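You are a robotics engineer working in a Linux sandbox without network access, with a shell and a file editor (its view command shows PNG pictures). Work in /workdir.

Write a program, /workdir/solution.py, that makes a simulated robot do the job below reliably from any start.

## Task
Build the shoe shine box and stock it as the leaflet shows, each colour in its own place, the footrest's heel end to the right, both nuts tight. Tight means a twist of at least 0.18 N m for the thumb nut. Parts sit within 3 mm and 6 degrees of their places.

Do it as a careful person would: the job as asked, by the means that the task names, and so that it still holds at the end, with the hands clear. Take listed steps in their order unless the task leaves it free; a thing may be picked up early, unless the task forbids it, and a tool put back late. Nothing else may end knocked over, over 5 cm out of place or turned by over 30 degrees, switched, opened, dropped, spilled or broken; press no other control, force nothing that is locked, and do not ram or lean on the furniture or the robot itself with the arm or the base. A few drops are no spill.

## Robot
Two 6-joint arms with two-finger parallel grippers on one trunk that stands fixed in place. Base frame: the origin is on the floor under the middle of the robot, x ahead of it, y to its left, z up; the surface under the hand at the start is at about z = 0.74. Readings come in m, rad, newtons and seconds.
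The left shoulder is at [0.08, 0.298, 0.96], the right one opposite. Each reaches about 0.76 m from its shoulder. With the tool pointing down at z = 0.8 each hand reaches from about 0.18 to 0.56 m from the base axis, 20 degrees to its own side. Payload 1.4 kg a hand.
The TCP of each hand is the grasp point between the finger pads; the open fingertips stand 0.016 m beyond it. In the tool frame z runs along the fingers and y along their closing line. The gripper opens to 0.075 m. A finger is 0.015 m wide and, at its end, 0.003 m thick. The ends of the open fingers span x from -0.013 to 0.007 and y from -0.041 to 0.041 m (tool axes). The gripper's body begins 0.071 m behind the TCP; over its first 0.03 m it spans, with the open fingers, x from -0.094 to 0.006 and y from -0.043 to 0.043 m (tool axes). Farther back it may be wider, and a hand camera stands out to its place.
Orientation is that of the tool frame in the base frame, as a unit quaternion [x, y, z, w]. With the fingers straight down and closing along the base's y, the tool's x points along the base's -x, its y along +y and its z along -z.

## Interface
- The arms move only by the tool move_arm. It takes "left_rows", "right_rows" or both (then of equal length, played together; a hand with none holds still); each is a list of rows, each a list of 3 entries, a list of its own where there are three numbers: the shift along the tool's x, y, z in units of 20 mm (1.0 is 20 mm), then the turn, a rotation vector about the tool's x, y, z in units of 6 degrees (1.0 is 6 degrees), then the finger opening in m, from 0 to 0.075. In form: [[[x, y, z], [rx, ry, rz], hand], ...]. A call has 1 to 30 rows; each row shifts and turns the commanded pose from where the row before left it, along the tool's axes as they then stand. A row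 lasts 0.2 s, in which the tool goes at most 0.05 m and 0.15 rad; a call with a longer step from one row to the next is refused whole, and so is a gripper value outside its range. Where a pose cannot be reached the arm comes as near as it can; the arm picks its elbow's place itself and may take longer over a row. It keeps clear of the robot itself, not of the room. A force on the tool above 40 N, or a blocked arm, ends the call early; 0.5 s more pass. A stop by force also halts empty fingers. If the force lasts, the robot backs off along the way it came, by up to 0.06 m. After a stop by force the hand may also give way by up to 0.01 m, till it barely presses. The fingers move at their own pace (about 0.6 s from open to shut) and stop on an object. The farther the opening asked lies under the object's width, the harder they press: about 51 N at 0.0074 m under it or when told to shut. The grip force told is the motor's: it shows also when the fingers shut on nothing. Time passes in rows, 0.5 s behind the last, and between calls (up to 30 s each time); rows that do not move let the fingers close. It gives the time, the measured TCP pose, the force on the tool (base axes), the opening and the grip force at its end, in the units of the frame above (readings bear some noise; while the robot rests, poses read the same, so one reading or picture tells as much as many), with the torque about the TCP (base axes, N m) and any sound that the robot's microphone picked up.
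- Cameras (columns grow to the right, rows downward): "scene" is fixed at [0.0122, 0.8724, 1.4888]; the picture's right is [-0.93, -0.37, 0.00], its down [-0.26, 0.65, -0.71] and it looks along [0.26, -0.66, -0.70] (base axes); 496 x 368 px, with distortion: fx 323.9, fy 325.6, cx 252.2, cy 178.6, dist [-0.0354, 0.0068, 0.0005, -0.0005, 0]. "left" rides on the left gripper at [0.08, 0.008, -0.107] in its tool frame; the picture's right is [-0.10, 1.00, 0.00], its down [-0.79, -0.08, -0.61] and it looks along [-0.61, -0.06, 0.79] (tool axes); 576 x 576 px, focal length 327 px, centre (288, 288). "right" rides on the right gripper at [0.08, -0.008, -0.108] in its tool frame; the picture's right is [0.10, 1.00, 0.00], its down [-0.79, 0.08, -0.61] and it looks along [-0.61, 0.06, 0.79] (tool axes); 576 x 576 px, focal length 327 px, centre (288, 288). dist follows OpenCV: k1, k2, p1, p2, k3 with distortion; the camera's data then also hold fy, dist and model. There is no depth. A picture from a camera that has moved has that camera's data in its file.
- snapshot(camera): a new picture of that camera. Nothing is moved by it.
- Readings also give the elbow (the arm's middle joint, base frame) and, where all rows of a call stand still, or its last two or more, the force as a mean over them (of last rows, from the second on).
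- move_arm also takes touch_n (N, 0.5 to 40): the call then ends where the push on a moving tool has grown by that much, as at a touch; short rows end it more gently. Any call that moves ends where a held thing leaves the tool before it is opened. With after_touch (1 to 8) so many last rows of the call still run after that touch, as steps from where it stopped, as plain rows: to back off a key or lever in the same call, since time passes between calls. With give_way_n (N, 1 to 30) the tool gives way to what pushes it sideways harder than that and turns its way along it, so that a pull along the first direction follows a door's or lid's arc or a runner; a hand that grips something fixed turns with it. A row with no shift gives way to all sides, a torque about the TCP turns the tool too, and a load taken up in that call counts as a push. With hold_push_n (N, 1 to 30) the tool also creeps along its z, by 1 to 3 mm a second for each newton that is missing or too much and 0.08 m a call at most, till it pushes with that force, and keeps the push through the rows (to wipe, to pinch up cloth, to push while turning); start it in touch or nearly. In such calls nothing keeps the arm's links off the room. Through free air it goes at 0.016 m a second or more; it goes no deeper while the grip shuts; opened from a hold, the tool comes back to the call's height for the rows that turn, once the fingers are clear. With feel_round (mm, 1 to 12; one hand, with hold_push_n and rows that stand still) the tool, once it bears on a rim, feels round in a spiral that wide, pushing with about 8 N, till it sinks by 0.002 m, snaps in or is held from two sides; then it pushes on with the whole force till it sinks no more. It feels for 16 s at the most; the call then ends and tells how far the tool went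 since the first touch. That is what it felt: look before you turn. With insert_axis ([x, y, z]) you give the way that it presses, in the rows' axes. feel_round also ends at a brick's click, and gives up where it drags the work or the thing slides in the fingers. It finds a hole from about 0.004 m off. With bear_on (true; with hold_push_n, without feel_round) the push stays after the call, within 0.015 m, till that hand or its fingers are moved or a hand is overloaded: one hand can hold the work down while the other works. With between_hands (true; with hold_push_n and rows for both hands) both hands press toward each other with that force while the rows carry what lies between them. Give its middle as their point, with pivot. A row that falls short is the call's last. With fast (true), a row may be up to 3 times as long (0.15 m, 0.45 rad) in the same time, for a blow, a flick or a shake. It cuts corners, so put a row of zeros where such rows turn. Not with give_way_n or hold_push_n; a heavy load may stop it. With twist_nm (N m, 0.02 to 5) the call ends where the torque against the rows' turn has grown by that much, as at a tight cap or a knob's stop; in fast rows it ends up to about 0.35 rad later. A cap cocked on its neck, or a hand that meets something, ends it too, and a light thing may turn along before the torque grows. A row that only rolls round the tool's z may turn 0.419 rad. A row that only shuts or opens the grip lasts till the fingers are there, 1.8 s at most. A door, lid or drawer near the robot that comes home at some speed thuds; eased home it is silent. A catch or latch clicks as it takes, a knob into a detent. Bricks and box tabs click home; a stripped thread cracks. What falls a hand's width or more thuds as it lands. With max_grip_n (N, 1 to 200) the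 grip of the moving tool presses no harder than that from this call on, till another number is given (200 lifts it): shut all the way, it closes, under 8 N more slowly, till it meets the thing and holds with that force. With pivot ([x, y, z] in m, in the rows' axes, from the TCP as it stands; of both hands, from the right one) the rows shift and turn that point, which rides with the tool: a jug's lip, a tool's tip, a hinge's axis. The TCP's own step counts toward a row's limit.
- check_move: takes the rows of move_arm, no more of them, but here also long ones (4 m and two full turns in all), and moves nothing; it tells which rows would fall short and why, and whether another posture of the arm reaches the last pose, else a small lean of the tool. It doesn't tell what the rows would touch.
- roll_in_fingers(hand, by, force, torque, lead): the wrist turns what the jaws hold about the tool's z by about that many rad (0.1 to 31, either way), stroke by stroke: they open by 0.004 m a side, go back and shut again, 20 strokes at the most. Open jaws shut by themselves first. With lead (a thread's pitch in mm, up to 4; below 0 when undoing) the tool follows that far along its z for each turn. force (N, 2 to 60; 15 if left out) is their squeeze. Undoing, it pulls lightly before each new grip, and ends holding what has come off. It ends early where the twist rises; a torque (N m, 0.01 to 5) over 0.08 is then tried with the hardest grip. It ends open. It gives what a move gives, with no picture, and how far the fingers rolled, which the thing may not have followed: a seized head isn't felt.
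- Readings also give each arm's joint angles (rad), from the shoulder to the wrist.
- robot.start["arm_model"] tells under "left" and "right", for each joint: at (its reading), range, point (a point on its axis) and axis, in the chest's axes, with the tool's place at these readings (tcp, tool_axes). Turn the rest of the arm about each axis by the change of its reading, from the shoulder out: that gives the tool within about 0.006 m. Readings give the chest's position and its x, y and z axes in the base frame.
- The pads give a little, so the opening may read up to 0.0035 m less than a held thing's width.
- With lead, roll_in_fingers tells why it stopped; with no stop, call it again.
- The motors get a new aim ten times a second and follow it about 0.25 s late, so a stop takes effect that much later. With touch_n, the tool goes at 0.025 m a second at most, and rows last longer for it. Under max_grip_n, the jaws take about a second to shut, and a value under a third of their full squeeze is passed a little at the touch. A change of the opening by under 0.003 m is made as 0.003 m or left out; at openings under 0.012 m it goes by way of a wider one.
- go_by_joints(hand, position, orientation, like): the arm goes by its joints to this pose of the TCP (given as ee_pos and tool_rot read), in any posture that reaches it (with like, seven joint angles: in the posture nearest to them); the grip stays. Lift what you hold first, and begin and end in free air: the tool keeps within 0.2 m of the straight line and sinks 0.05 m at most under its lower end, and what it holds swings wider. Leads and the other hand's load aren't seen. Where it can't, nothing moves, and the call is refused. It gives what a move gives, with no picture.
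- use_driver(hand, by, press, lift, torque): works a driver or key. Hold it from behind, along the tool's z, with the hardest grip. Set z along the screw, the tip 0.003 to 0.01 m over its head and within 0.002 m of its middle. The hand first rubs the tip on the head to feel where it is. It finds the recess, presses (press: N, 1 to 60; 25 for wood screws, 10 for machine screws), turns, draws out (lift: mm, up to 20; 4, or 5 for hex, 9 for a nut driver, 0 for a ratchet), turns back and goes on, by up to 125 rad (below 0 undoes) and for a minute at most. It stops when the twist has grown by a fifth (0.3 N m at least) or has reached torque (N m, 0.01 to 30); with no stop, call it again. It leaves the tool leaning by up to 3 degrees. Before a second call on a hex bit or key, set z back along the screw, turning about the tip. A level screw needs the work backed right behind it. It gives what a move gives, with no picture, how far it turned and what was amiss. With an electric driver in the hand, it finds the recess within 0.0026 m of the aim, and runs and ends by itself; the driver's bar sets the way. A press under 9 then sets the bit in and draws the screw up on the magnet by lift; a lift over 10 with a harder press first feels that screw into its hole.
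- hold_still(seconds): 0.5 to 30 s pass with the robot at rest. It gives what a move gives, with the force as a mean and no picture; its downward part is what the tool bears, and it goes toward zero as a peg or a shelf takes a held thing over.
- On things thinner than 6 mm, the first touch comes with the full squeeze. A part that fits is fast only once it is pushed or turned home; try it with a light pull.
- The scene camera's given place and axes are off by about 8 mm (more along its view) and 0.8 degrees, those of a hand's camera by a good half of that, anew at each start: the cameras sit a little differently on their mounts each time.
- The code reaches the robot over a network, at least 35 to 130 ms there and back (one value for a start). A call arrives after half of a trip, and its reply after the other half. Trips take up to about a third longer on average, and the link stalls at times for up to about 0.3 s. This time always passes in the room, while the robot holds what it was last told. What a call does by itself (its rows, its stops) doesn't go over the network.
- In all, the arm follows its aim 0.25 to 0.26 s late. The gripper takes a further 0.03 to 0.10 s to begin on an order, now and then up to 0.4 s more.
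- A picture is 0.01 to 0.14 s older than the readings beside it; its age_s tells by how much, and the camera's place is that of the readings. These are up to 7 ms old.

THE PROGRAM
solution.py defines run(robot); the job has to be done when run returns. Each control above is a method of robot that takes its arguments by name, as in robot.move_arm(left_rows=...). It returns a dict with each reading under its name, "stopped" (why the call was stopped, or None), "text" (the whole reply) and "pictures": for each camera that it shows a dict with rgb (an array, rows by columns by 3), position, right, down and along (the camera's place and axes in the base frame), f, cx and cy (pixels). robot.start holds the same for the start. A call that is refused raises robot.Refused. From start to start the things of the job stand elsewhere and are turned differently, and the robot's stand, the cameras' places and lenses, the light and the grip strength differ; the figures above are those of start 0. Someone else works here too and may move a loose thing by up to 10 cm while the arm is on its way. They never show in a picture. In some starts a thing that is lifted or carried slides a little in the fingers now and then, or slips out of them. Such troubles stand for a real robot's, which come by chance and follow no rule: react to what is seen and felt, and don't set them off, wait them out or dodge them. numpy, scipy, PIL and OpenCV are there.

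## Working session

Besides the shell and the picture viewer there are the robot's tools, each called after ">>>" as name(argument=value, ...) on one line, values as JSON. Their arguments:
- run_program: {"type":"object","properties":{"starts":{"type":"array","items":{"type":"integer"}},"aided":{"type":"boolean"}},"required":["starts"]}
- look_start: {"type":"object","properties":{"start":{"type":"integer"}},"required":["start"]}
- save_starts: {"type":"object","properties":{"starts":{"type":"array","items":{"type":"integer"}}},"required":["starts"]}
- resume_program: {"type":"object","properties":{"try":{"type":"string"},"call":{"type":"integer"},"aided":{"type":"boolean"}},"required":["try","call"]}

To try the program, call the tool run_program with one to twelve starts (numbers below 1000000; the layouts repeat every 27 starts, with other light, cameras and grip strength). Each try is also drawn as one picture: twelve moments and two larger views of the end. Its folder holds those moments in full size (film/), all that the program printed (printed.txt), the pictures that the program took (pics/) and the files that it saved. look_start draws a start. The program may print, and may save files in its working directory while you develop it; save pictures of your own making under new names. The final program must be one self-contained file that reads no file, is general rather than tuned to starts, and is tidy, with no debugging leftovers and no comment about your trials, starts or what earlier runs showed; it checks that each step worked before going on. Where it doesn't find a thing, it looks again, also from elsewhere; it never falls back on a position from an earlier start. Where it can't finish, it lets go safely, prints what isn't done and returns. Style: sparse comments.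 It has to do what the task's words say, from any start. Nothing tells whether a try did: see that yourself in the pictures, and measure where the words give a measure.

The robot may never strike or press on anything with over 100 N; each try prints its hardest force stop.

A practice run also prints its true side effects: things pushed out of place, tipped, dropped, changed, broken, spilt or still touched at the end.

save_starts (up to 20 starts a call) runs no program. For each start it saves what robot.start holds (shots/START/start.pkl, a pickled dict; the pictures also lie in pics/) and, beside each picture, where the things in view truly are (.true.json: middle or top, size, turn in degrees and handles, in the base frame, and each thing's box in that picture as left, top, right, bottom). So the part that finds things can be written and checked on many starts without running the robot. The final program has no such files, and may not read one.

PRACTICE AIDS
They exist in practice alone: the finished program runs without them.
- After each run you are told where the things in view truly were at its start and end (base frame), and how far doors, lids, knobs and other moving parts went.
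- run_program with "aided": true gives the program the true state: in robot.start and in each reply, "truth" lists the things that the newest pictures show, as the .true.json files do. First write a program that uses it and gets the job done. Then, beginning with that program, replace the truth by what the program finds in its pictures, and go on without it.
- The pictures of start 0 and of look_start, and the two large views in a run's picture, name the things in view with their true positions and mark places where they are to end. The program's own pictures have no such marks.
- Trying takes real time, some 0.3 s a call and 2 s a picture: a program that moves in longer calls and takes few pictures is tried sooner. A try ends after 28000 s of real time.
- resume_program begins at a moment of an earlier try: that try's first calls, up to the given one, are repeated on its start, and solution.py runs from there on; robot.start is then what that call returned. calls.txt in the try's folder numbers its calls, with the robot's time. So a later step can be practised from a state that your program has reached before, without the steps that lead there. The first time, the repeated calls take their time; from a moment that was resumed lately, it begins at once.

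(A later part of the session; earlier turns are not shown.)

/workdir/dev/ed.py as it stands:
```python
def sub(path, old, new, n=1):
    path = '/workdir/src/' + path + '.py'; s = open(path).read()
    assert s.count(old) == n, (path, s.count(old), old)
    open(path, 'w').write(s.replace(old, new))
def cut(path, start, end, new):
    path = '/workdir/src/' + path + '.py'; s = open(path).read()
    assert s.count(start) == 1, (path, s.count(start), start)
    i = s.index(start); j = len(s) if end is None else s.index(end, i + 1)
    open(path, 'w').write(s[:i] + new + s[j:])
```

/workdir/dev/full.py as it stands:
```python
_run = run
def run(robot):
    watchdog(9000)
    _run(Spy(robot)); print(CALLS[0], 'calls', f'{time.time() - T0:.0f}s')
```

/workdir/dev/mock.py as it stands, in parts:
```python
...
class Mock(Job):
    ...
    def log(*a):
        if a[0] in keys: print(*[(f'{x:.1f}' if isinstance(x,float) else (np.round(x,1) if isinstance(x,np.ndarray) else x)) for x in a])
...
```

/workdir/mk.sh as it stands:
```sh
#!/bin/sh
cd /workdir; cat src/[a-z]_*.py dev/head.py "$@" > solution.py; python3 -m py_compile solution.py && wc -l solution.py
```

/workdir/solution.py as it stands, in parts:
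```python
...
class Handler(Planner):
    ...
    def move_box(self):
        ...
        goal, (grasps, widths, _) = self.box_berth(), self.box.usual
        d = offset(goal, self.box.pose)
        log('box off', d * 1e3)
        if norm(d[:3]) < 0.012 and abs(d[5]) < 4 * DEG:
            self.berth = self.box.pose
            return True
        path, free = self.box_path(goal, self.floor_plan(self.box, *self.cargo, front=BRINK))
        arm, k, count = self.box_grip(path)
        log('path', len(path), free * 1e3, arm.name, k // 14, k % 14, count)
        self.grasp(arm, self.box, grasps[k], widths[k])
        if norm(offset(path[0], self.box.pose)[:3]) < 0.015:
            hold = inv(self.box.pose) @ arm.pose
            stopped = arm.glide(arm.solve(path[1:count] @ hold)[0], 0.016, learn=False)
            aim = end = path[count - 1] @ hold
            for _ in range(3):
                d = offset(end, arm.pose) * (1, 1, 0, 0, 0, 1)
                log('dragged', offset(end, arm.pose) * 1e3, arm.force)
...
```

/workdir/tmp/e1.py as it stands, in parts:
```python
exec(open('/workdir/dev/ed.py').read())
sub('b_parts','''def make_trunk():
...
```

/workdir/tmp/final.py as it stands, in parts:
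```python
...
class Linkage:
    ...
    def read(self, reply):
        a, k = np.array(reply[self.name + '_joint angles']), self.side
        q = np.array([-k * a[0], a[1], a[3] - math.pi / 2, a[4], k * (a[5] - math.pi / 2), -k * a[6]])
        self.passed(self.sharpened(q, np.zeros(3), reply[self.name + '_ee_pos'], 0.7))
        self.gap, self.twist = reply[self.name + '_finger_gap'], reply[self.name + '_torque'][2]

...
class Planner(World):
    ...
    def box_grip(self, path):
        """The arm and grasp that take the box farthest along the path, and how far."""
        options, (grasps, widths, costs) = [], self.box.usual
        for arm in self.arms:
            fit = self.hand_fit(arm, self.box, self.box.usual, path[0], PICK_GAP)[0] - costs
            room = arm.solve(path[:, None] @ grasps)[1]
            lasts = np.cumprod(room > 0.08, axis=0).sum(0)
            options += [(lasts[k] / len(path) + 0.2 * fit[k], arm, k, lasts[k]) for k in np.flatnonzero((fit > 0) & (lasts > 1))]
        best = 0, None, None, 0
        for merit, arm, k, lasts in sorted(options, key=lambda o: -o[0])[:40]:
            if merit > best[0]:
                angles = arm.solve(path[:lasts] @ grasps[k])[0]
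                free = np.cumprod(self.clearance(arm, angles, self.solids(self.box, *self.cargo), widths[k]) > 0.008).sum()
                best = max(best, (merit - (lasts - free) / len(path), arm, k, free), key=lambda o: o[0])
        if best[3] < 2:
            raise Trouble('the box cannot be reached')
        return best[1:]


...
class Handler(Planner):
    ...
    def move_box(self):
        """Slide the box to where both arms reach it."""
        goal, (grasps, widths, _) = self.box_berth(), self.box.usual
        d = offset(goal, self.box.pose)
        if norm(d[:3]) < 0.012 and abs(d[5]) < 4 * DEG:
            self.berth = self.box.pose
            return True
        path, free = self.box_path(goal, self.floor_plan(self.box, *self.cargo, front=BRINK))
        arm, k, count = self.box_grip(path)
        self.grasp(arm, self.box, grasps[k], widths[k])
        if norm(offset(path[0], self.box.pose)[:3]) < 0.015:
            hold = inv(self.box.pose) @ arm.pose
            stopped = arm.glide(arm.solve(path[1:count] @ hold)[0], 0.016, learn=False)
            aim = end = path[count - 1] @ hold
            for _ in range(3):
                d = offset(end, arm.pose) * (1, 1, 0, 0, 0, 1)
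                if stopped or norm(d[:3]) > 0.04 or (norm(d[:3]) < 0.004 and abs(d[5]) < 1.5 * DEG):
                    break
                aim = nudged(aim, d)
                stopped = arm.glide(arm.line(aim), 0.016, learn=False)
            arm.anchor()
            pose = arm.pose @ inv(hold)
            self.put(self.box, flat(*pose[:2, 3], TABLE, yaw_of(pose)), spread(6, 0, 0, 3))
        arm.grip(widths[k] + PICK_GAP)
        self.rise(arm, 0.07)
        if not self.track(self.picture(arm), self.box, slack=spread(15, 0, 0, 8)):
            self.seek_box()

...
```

```bash
cd /workdir; cat src/i_job.py src/z_run.py
```

```text
# ---------------------------------------------------------------- the job

# The leaflet's steps as (part, x, y, z, yaw, height of the rim that it passes), in the box's frame; in mm and degrees.
STEPS = ([('long divider', 0, 30, 10.3, 0, 40)] + [('short divider', x, 30, 10.3, 90, 40) for x in (44.5, -44.5)]
         + [(f'{colour} brush', x, -0.25, 9, 0, 40) for colour, x in (('black', -89.05), ('brown', 0), ('natural', 89.05))]
         + [(name, x, 60.25, 9, 0, 40) for name, x in (('blue carton', -89.05), ('flask', 0), ('green carton', 89.05))]
         + [(f'{colour} jar', x, -63.1, 22, 0, 40) for colour, x in (('black', -75.1), ('brown', -25), ('oxblood', 25), ('neutral', 75.1))]
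         + [('black dauber', -119.15, -63.1, 12, 0, 40), ('natural dauber', 119.15, -63.1, 12, 0, 40)]
         + [('upright', x, 0, 11, 0, 40) for x in (153.2, -153.2)] + [('footrest', 0, 0, 122, 0, 148.8)]
         + [('nut', x, 0, 141, 0, 148.8) for x in (-153.3, 153.3)])
STOCKED = 15
BOARD, PITCH, NUT_GAP, BEAR = 0.134, 0.001, 0.038, 0.007


def landings(part, depth):
    """How a part may come to rest over its seat: in it, or if it is a divider, with either end left on the rim."""
    lean = depth / 2 / part.shape.hi[0]
    return np.array([np.eye(4)] + [frame(depth / 2 * EZ, turn(EY * lean * k)) for k in (1, -1) if part.kind in DIVIDERS])


class Job(Handler):
    def error(self, part, goal):
        """Where the part is, as a nudge from its goal; both are in the box's frame."""
        pose = inv(self.box.pose) @ part.pose
        d = offset(pose, goal)
        if part.folds == ROUND:
            d[3:] = cross(EZ, pose[:3, 2]) if pose[2, 2] > 0 else EX
        return d

    def sits(self, part, seat, play=0.002):
        across, tilt = (play, 4) if part.kind in LOOSE else (0.005, 5)
        up = 0.01 if part.kind == 'nut' else 0.0026 if part.kind in DIVIDERS else 0.005
        errors = [np.abs(self.error(part, goal)) for goal in seat @ part.twins[:2]]
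        return any(norm(d[:2]) < across and d[2] < up and d[3:].max() < tilt * DEG for d in errors)

    def wriggle(self, arm, tool, inset):
        """Bear on the rim, now more and now less, and sweep from side to side, working outward from inset before the pose."""
        press, out = arm.rates(tool[:3, 3]) @ droop(arm.angles), unit((tool[:3, 3] - arm.stand[:3, 3]) * (1, 1, 0))
        press /= -press[2]
        start = shifted(nudged(tool, BEAR * press), -inset * out)
        d = offset(raised(tool, -BEAR), start)
        n = 8 * int(2 + norm(d[:3]) / 0.0014)
        poses = [shifted(nudged(start, d * k / n + 0.0025 * math.sin(0.625 * math.pi * k) * press),
                         0.006 * math.sin(0.25 * math.pi * k) * cross(EZ, out)) for k in range(n + 1)]
        self.go(arm, np.clip(arm.solve(np.array(poses))[0], *arm.limits()), None, learn=False)

    def mates(self, part, goal):
        """The fitted parts on which this one is to sit; they have some play."""
        kinds = {'footrest': ['upright'], 'nut': ['footrest', 'upright']}.get(part.kind, [])
        mates = [p for kind in kinds for p in self.parts if p.kind == kind and p.seat is not None and p.seat[0, 3] * goal[0, 3] >= 0]
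        for mate in mates:
            self.put(mate, self.box.pose @ mate.seat, spread(0.2, 0.3, 0.55, 0.6) if mate.kind == 'upright' else spread(1.3, 0.3, 0.2, 0.5), self.box)
        return mates

    def alight(self, part, goal, height, tolerance, beyond):
        """Inch the wrist till the part is in line, then lower it past the height by the shoulder alone."""
        arm, scale = part.holder, np.array([1, 1, 0 if part.folds == ROUND else 0.7 * part.shape.hi[:2].max()])
        lift, low, before = 0.005, 0.0015, np.zeros(3)
        for left in range(10, -1, -1):
            d, J = self.error(part, goal), np.kron(np.eye(2), self.box.pose[:3, :3].T) @ arm.rates(part.pose[:3, 3])
            above, fall = d[2] - height, J[:, 1] / J[2, 1]
            miss, A = (d - fall * above)[[0, 1, 5]] * scale, (J - np.outer(fall, J[2]))[[0, 1, 5], 3:] * scale[:, None]
            step = -np.linalg.solve(A.T @ A + 1e-4 * np.eye(3), A.T @ miss)
            step *= np.abs(step) * np.linalg.norm(A, axis=0) > tolerance * (1.5 - 0.07 * left)
            log('  inch', miss * 1e3, above * 1e3, step * 1e3)
            stuck = norm(before) > 0.0015 and norm(miss - before) < 0.3 * norm(before)
            low, before = min(above + 0.002, 0.006) if stuck else low, np.zeros(3)
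            if left and (norm(miss) > (0.005 if left == 10 else 0.009) or not low < above < low + 0.0085):
                lift = np.clip(lift + 0.5 * (low + 0.0035 - above), 0.003, 0.014)
                self.slide(arm, self.box.pose @ raised(goal, height + lift) @ inv(part.local), learn=False)
            elif left and step.any():
                before = miss
                self.go(arm, [arm.angles + np.r_[0, 0, 0, np.clip(step, -0.015, 0.015)]], 0.02, learn=False)
            else:
                break
        for gain in (1, 2):
            self.go(arm, [arm.angles - np.eye(6)[1] * gain * max(above + beyond, 0) / J[2, 1]], 0.004, learn=False)
            above = self.error(part, goal)[2] - height
            log('  sunk', above * 1e3)
            if above < (-0.003 if height and part.kind in LOOSE else 0.003):
                break

    def put_in(self, part, seat, depth):
        """Lower the held part by depth into its seat in the box, and let go."""
        arm, loose, goal = part.holder, part.kind in LOOSE, seat

        def error():
            return self.error(part, goal)

        def on_rim():
            return depth - 0.004 < error()[2] < depth + 0.005

        def tool(height):
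            return self.box.pose @ raised(goal, height) @ inv(part.local)

        def hover():
            return self.lifted(arm, arm.solve(tool(depth + 0.005))[0], 0.024)

        self.travel(arm, hover())
        for attempt in range(5):
            mates = self.mates(part, seat)
            if self.observe(arm, mates) is False:
                self.seek_box()
                raise Trouble('the box had moved')
            if arm.solve(np.array([tool(0), tool(depth)]))[1].min() < 0.01:
                raise Trouble(f'the {part.name} cannot be put in as it is held')
            self.slide(arm, tool(depth + 0.005))
            self.observe(arm, mates, across=attempt or part.kind in DIVIDERS)
            if part.kind == 'nut':
                goal = frame(apply(mates[-1].local, STUD) - depth * EZ, seat[:3, :3])
            log('low', error() * 1e3, *[apply(m.local, STUD) * 1e3 for m in mates if m.kind == 'upright'])
            self.alight(part, goal, depth, 0.0012 if loose else 0.00035, BEAR)
            log('tried', error() * 1e3, arm.force)
            for inset in () if loose else (0, 0.004):
                if on_rim() or (not inset and part.kind in DIVIDERS + ('footrest',)):
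                    self.wriggle(arm, tool(depth), inset)
                    log('wriggled', error() * 1e3, arm.force)
            if loose and error()[2] < depth - 0.003:
                self.slide(arm, tool(0.005), pace=0.008, learn=False)
                self.observe(arm)
                if error()[2] < 0.01:
                    self.alight(part, goal, 0, 0.0007, 0.003)
            for sink in (0.004, 0.025):
                if 0.002 + 0.1 * sink < error()[2] < depth - 0.003 and norm(error()[:2]) < 0.01:
                    self.slide(arm, tool(-sink), pace=0.008, learn=False)
                    log('down', error() * 1e3, arm.force)
            arm.anchor()
            self.loosen(self.box, spread(0.4, 0, 0, 0.15))
            self.loosen_in_hand(part, 1 if part.kind in DIVIDERS else 0.4)
            self.observe(arm, mates, strained=True)
            log('seen', error() * 1e3)
            if error()[2] < (0.004 if loose else max(0.004, 0.4 * depth)) and norm(error()[:2]) < 0.004:
                return self.release(part, self.box, self.box.pose @ goal @ landings(part, depth))
            if part.kind == 'nut' and abs(error()[2] - depth) < 0.004:
                self.touch(part, mates[-1], STUD)
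                log('touched', error() * 1e3)
            self.slide(arm, raised(arm.pose, max(0.008, depth + 0.005 - error()[2])), arm.tool_at(hover()), pace=0.012, learn=False)
        raise Trouble(f'the {part.name} does not go in')

    def take(self, part, end, stops, direct):
        """Plan the next leg, with smaller margins if need be, and have the part in hand for it; None if it had to be pushed first."""
        for self.daring in (False, True):
            push = self.plan_push(part)
            leg = push or self.plan(part, end, stops, direct)
            self.daring = False
            if push:
                log('PUSH', push[3:], part.name, push[0].name, push[1][0, :3, 3] * 1e3, push[0].solve(push[1][0])[0] / DEG, offset(push[2][-1], push[2][0]) * 1e3)
                return self.push(part, *push)
            if leg.arm:
                log('PLAN', part.name, leg.merit, leg.arm.name, leg.grasp[:3, 3] * 1e3, leg.width * 1e3, math.acos(-leg.grasp[2, 2]) / DEG, leg.skew, leg.spot is not None and leg.spot[:3, 3] * 1e3, leg.taker is not None)
                if not part.holder:
                    self.pick(part, leg)
                return leg
            log('PLAN none')
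        if not part.holder:
            self.lose(part)
        raise Trouble(f'the {part.name} cannot be reached')

    def set_aside(self, part):
        """Bring the part one leg nearer to a roomy spot; tells whether it is there."""
        if part.local is None:
            self.seek(part)
        spots = self.roomy_spots(part)
        leg = self.take(part, spots[0], spots, False)
        if not leg:
            return False
        if leg.taker:
            return self.hand_over(part, leg)
        self.put_down(part, leg.spot @ leg.twin)
        return part.local is not None

    def advance(self, part, seat, depth, direct):
        """Bring the part one leg nearer to its seat; tells whether it is there."""
        if part.local is None:
            self.seek(part)
        if not part.holder:
            if self.sits(part, seat):
                self.put(part, part.pose, part.doubt(0.7, 0.7, 0.7, 0.7), self.box)
                part.seat = seat
                return True
            if norm(offset(self.box.pose, self.berth) * (1, 1, 0, 0, 0, 0.2)) > 0.03:
                return self.persist('moving the box', lambda _: self.move_box())
            if blocker := self.blocker(part, self.box.pose @ seat):
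                return self.persist(f'setting the {blocker.name} aside', lambda _: self.set_aside(blocker))
        x, stops = seat[0, 3], []
        if part.kind == 'upright' and x > 0 and part.parent is not self.box:
            stops = [flat(-x, 0, seat[2, 3])]
        if part.kind == 'nut' and part.pose[2, 3] < TABLE + 0.1:
            stops = [flat(u, 0, BOARD + 0.0078) for u in (0, -0.05)]
        leg = self.take(part, self.box.pose @ seat, [self.box.pose @ stop for stop in stops], direct or not part.holder)
        if not leg:
            return False
        if leg.taker:
            self.hand_over(part, leg)
        elif leg.spot is None:
            self.put_in(part, seat @ leg.twin, depth)
            log('RESULT', part.name, part.local is not None and self.error(part, seat @ leg.twin) * 1e3)
        elif part.kind == 'upright' and leg.spot[2, 3] > TRAY + 0.003:
            self.put_in(part, stops[0] @ leg.twin, depth)
        else:
            self.put_down(part, leg.spot @ leg.twin)

    def persist(self, what, action, most=24):
        """Repeat an action till it tells that it is done, getting over troubles on the way."""
        troubles = 0
        for _ in range(most):
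            try:
                if action(troubles):
                    return
            except (Trouble, ValueError, self.robot.Refused):
                log('TROUBLE', what, excuse())
                troubles += 1
                self.regain()
        raise Lost(f'{what} failed again and again')

    def open_steps(self, count=len(STEPS)):
        steps = [(name, flat(x * MM, y * MM, z * MM, yaw * DEG), (rim - z) * MM) for name, x, y, z, yaw, rim in STEPS[:count]]
        return [step for step in steps if not any(np.array_equal(p.seat, step[1]) and (p.kind != 'nut' or p.tight) for p in self.parts)]

    def install(self, name, seat, depth):
        end = apply(self.box.pose, seat[:3, 3])
        part = min((p for p in self.parts if p.name == name and p.seat is None), key=lambda p: 9 if p.local is None else norm(p.pose[:3, 3] - end))
        self.persist(f'fitting the {name}', lambda troubles: self.advance(part, seat, depth, troubles % 3 < 2) and (name != 'nut' or self.tighten(part)))
        save(f's{CALLS[0]}', self)

    def stroke(self, nut):
        """The arm that turns the nut farthest in one go, and the poses of its tool on the way."""
        best, middle = (0, None, None), np.r_[nut.pose[:2, 3], TABLE + BOARD + 0.012]
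        bodies = self.solids(nut)
        for arm, tilt in itertools.product(self.arms, range(0, 22, 3)):
            tools = np.array([tool_down(*middle, -yaw, tilt) for yaw in range(0, 720, 10)]) @ frame(-PAD * EZ)
            angles, room = arm.solve(tools)
            fine = (np.minimum(room, arm.solve(raised(tools, 0.009))[1]) > 0.025) & (np.diff(angles[:, 5], prepend=-9) > 0)
            fine &= self.clearance(arm, angles, bodies, 0.026) > 0.0005
            free = self.clearance(arm, angles, bodies, NUT_GAP) > 0.001
            for k in np.flatnonzero(fine[:36] & free[:36]):
                n = np.cumprod(fine[k:k + 19]).sum()
                best = max(best, (n + 3 * free[k + n - 1] + room[k:k + n].min() - 0.3 * tilt, arm, tools[k:k + n]), key=lambda b: b[0])
        if best[0] < 5:
            raise Trouble('the nut cannot be reached')
        return best[1:]

    def nut_height(self, arm, nut):
        """Look at the nut on its stud; tells how far it is above the footrest."""
        view, mates = self.picture(arm), self.mates(nut, nut.seat)
        if self.track(view, self.box, 0.45, spread(2, 0, 0, 1)) is False:
            self.seek_box()
            raise Trouble('the box had moved')
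        self.track(view, mates[0])
        hole = mates[0].pose @ flat(nut.seat[0, 3], 0, 0.012)
        self.put(nut, raised(hole, 0.003), spread(0.7, 4, 0.6, 0), self.box)
        if self.track(view, nut, 0.45) is False:
            self.lose(nut)
            raise Trouble('the nut is not on its stud')
        log('nut at', offset(nut.pose, hole) * 1e3)
        return nut.pose[2, 3] - hole[2, 3]

    def snug(self, arm, nut):
        """Turn on in small steps with a firm grip; tells whether the nut got tight."""
        arm.grip(0, max_grip_n=200)
        axis, start, lead, twists = frame(nut.pose[:3, 3]), arm.pose, arm.q + arm.trim(arm.q) - arm.angles, [0]
        for k in range(1, 14):
            angles, room = arm.solve(axis @ flat(0, 0, 0, -0.045 * k) @ inv(axis) @ start)
            if room < 0.01 or arm.send([angles + lead] * 3):
                break
            twists.append(arm.twist)
            log('snug', offset(arm.pose, start) * 1e3, (arm.aim - arm.q) * 1e3, arm.twist * 1e3, arm.force)
            if twists[-1] > 0.37 and sum(twists[-2:]) > 0.68:
                return True
        return False

    def tighten(self, nut):
        arm, tools = self.stroke(nut)
        log('stroke', arm.name, len(tools), math.acos(-tools[0][2, 2]) / DEG)
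        self.park(self.other(arm))
        before = nut.pose[:3, 3]
        self.travel(arm, self.lifted(arm, arm.solve(tools[0])[0], 0.035), NUT_GAP)
        height = self.nut_height(arm, nut)
        tools = frame((nut.pose[:3, 3] - before) * (1, 1, 0)) @ tools
        self.slide(arm, raised(tools[0], 0.018), tools[0], pace=0.012)
        for k in range(500 // len(tools)):
            arm.grip(0, max_grip_n=20)
            if abs(arm.gap - 0.026) > 0.004:
                raise Trouble('the nut was missed')
            stopped = arm.glide(arm.line(*raised(tools[1:], -0.003)), 0.044, learn=False, twist_nm=0.15)
            reached = min(range(len(tools)), key=lambda i: abs(offset(arm.pose, tools[i])[5]))
            height -= PITCH * reached / 36
            log('turned', k, reached, height * 1e3, arm.gap * 1e3, offset(arm.pose, tools[reached]) * 1e3, arm.twist * 1e3)
            if stopped and height > 0.003 and self.nut_height(arm, nut) > 0.004:
                # It binds above the footrest: ease it back rather than force the thread.
                arm.glide(arm.line(*tools[reached::-1]), 0.03, learn=False)
            elif stopped and self.snug(arm, nut):
                arm.anchor()
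                arm.grip(NUT_GAP)
                self.rise(arm, 0.035)
                log('TIGHT')
                nut.tight = self.nut_height(arm, nut) < 0.004
                return nut.tight
            elif stopped:
                arm.anchor()
            arm.grip(NUT_GAP)
            reached = min(range(len(tools)), key=lambda i: abs(offset(arm.pose, tools[i])[5]))
            self.slide(arm, *raised(tools[reached:0:-1], 0.009), tools[0], pace=0.044)
        raise Trouble('the nut does not get tight')

    def inspect(self):
        """Look the stock over, and mark what no longer sits in its place."""
        views, seated = [], [p for p in self.parts if p.seat is not None and p.kind in STOCK]
        for arm in self.arms:
            self.overlook(arm, patch(self.box.pose, *sorted((0.03 * arm.side, -0.14 * arm.side)), -0.08, 0.08, 0.04), views, 2, 0.22)
        if not self.track(views[-1], self.box, 0.45):
            return self.seek_box()
        self.revisit(views, [self.box])
        for part in seated:
            if not self.recheck(part, views):
                self.lose(part)
            elif not self.sits(part, part.seat, 0.0027):
                part.seat = None
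        return True

    def complete(self, count):
        """Do what is open of the first steps; tells whether a look afterwards finds them all done."""
        while steps := self.open_steps(count):
            self.install(*steps[0])
        return self.inspect() and not self.open_steps(count)

    def work(self):
        self.persist('looking round', lambda _: self.survey())
        self.persist('moving the box', lambda _: self.move_box())
        save('box', self)
        self.persist('stocking the box', lambda _: self.complete(STOCKED), 5)
        self.persist('fitting the footrest', lambda _: self.complete(len(STEPS)), 5)

    def let_go(self, arm):
        """Lower what the hand holds till it touches something, and open the fingers."""
        path, gap = arm.line(raised(arm.pose, TABLE - arm.pose[2, 3])), arm.gap
        free = np.cumprod(self.clearance(arm, path, self.obstacles(arm)) > 0).sum()
        arm.glide(path[:free + 1], 0.012)
        arm.grip(gap + PICK_GAP)
        self.lose(arm.held)
        arm.glide(arm.line(arm.tool_at(self.lifted(arm, arm.angles, 0.06))), 0.015)

    def wind_up(self):
        """Put down what is still held, and take both hands clear."""
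        for part in [arm.held for arm in self.arms if arm.held]:
            with suppress(Lost):
                self.persist('putting down', lambda _: not part.holder or self.set_aside(part), 4)
        for arm in self.arms:
            if arm.held:
                self.let_go(arm)
            with suppress(Lost):
                self.persist('drawing back', lambda _: self.park(arm) or True, 4)


def run(robot):
    job = Job(robot)
    try:
        job.work()
    except Lost as reason:
        print(f'Stopped: {reason}.')
    job.wind_up()
    left = [name for name, _, _ in job.open_steps()]
    print('Not done: ' + ', '.join(left) + '.' if left else 'The box is built and stocked, and both nuts are tight.')
```

```bash
cd /workdir; export OMP_NUM_THREADS=1 OPENBLAS_NUM_THREADS=1; grep -n "box_path" -A22 src/g_plan.py | cut -c1-170 | head -60; cat dev/mock.py | head -60
```

```text
431:    def box_path(self, goal, gaps):
432-        """Poses through which the box slides to the goal, and how far they keep from other things."""
433-        rng, rim = np.random.default_rng(0), self.box.shape.skin[:200]
434-        a = np.r_[self.box.pose[:2, 3], yaw_of(self.box.pose)]
435-        b = np.r_[goal[:2, 3], a[2] + wrap(yaw_of(goal) - a[2])]
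436-        best = -np.inf, None, None
437-        for trial in range(400):
438-            spot = apply(self.aisle, rng.normal(size=3) * (0.03, 0.02, 0))[:2]
439-            vias = [np.r_[spot, a[2] + k * (b[2] - a[2])] for k in np.sort(rng.choice([0, 0.1, 0.25, 0.75, 0.9, 1], trial % 3, False))]
440-            way = between(np.array([a] + vias + [b]) * (1, 1, 0.16), 0.008)
441-            poses = np.tile(flat(0, 0, TABLE), (len(way), 1, 1))
442-            poses[:, :2, 3], poses[:, :3, :3] = way[:, :2], about(2, way[:, 2] / 0.16)
443-            free = gaps(carried(poses, rim)).min(1)
444-            least = (free + np.maximum(0.015 - free[0] - 0.002 * np.arange(len(free)), 0)).min()
445-            merit = min(least, 0.016) + 0.1 * np.minimum(free, 0.03).mean() - 0.0001 * len(way)
446-            best = max(best, (merit, poses, least), key=lambda row: row[0])
447-        return best[1:]
448-
449-    def box_grip(self, path):
450-        """The arm and grasp that take the box farthest along the path, and how far."""
451-        options, (grasps, widths, costs) = [], self.box.usual
452-        for arm in self.arms:
453-            fit = self.hand_fit(arm, self.box, self.box.usual, path[0], PICK_GAP)[0] - costs
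exec(open('/workdir/dev/off.py').read())
CALLS=[0]
def save(*a): pass
class Bot:
    class Refused(Exception): pass
class Mock(Job):
    """Kinematics only: no contacts, and every fit succeeds."""
    n=0; clock=0; want=0.026; turns=0
    def call(s,control,**k):
        s.n+=1; s.clock+=.7
        for a in s.arms:
            if k.get('hand')==a.name: a.cmd=a.q
            rows=k.get(a.name+'_rows')
            if rows:
                assert len(rows)<=30; s.clock+=.2*len(rows)
                T=chain(a.cmd)[0]
                for sh,w,g in rows:
                    assert norm(sh)<=2.5 and norm(w)*6*DEG<=.15
                    T=T@frame(np.array(sh)*.02,turn(np.array(w)*6*DEG)); a.cmd=aim=solve_chain(T)[0]
                    aim=aim-(a.held.weight*droop(aim) if a.held else 0); a.passed(np.clip(a.q,aim-a.drag*.9,aim+a.drag*.9))
                a.gap=g or s.want; a.twist=.4
        stop=None
        if 'twist_nm' in k:
            s.turns+=1; stop='torque' if s.turns%3==0 else None
        return {'stopped':stop,'text':''}
    def grasp(s,arm,part,grasp,width,skew=(0,0)): s.want=width; Job.grasp(s,arm,part,grasp,width,skew)
    def hand_over(s,part,leg): s.want=leg.taker.width; Job.hand_over(s,part,leg)
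    def picture(s,arm,*a): s.n+=1; return View(arm,dict(rgb=np.zeros((576,576,3),np.uint8),f=327,cx=288,cy=288),[])
    def track(s,*a,**k): return True
    def refit(s,v,part,starts,S,*a):
        if len(starts)<4 and part.parent is s.box: s.put(part,starts[0],S,part.parent)
    def nut_height(s,arm,nut): Job.nut_height(s,arm,nut); return .001
def fresh(job,cls=Mock):
    for p in job.parts+[job.box]:
        f=Part(p.kind); p.usual,p.spare,p.squeeze,p.shape=f.usual,f.spare,f.squeeze,f.shape; p.tight=False; p.holds=[]; p.unsure=False; p.weight=f.weight; p.last=getattr(p,'last',None)
    for a in job.arms: a.load,a.drag,a.bias=0,MM*np.array([5.3,13.5,8,6,6.7,6.6]),np.zeros(6)
    job.berth=job.box.pose; job.left.cmd=job.left.aim; job.right.cmd=job.right.aim; job.__class__=cls; job.robot=Bot
    return job
def only(*keys):
    global log
    def log(*a):
        if a[0] in keys: print(*[(f'{x:.1f}' if isinstance(x,float) else (np.round(x,1) if isinstance(x,np.ndarray) else x)) for x in a])
if __name__=='__main__' and sys.argv[0].endswith('mock.py'):
    only('TROUBLE','stroke',*os.environ.get('K','').split())
    for run in sys.argv[1:]:
        job=fresh(restore(glob.glob(f'/workdir/runs/{run}*/box.pk')[0])); print(run); t=time.time()
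        for step in job.open_steps(): job.install(*step)
        print(job.n,'calls',round(job.clock),'s',round(time.time()-t),'cpu')
        job.wind_up()
```

```bash
cd /workdir; export OMP_NUM_THREADS=1 OPENBLAS_NUM_THREADS=1; python3 - <<'EOF'
exec(open('/workdir/dev/ed.py').read())
sub('g_plan','''"""Poses through which the box slides to the goal, and how far they keep from other things."""''','''"""Poses through which the box slides to the goal, clear of other things."""''')
sub('g_plan','''        best = -np.inf, None, None
        for trial in range(400):''','''        best = -np.inf, None
        for trial in range(400):''')
sub('g_plan','''(merit, poses, least), key=lambda row: row[0])
        return best[1:]''','''(merit, poses), key=lambda row: row[0])
        return best[1]''')
sub('h_job','path, free = self.box_path','path = self.box_path')
sub('h_job',"len(path), free * 1e3, ","len(path), ")
sub('i_job',"for k in range(500 // len(tools)):","for _ in range(500 // len(tools)):")
sub('i_job',"log('turned', k, reached","log('turned', reached")
EOF
./mk.sh dev/full.py; timeout 300 python3 dev/mock.py 035_start108; python3 dev/final.py; python3 -m py_compile solution.py; head -20 solution.py; grep -n "open(\|pickle\|import " solution.py; rm -rf tmp/src_v9; cp -r src tmp/src_v9; cp solution.py tmp/final_v9.py
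```

```text
2858 solution.py
035_start108
stroke left 19 0.0
stroke left 19 0.0
502 calls 873 s 29 cpu
2756 lines; longest 155 ; over 150: 5
undefined []
unused defs []
unread attrs []
unused constants []
import itertools
import math
from collections import namedtuple
from contextlib import suppress
from functools import cache, cached_property

import cv2
import numpy as np
from scipy.spatial import ConvexHull
from scipy.spatial.transform import Rotation

cv2.setNumThreads(1)

MM = 0.001
DEG = math.pi / 180
EX, EY, EZ = np.eye(3)


# ---------------------------------------------------------------- frames

1:import itertools
2:import math
3:from collections import namedtuple
4:from contextlib import suppress
5:from functools import cache, cached_property
7:import cv2
8:import numpy as np
9:from scipy.spatial import ConvexHull
10:from scipy.spatial.transform import Rotation
```

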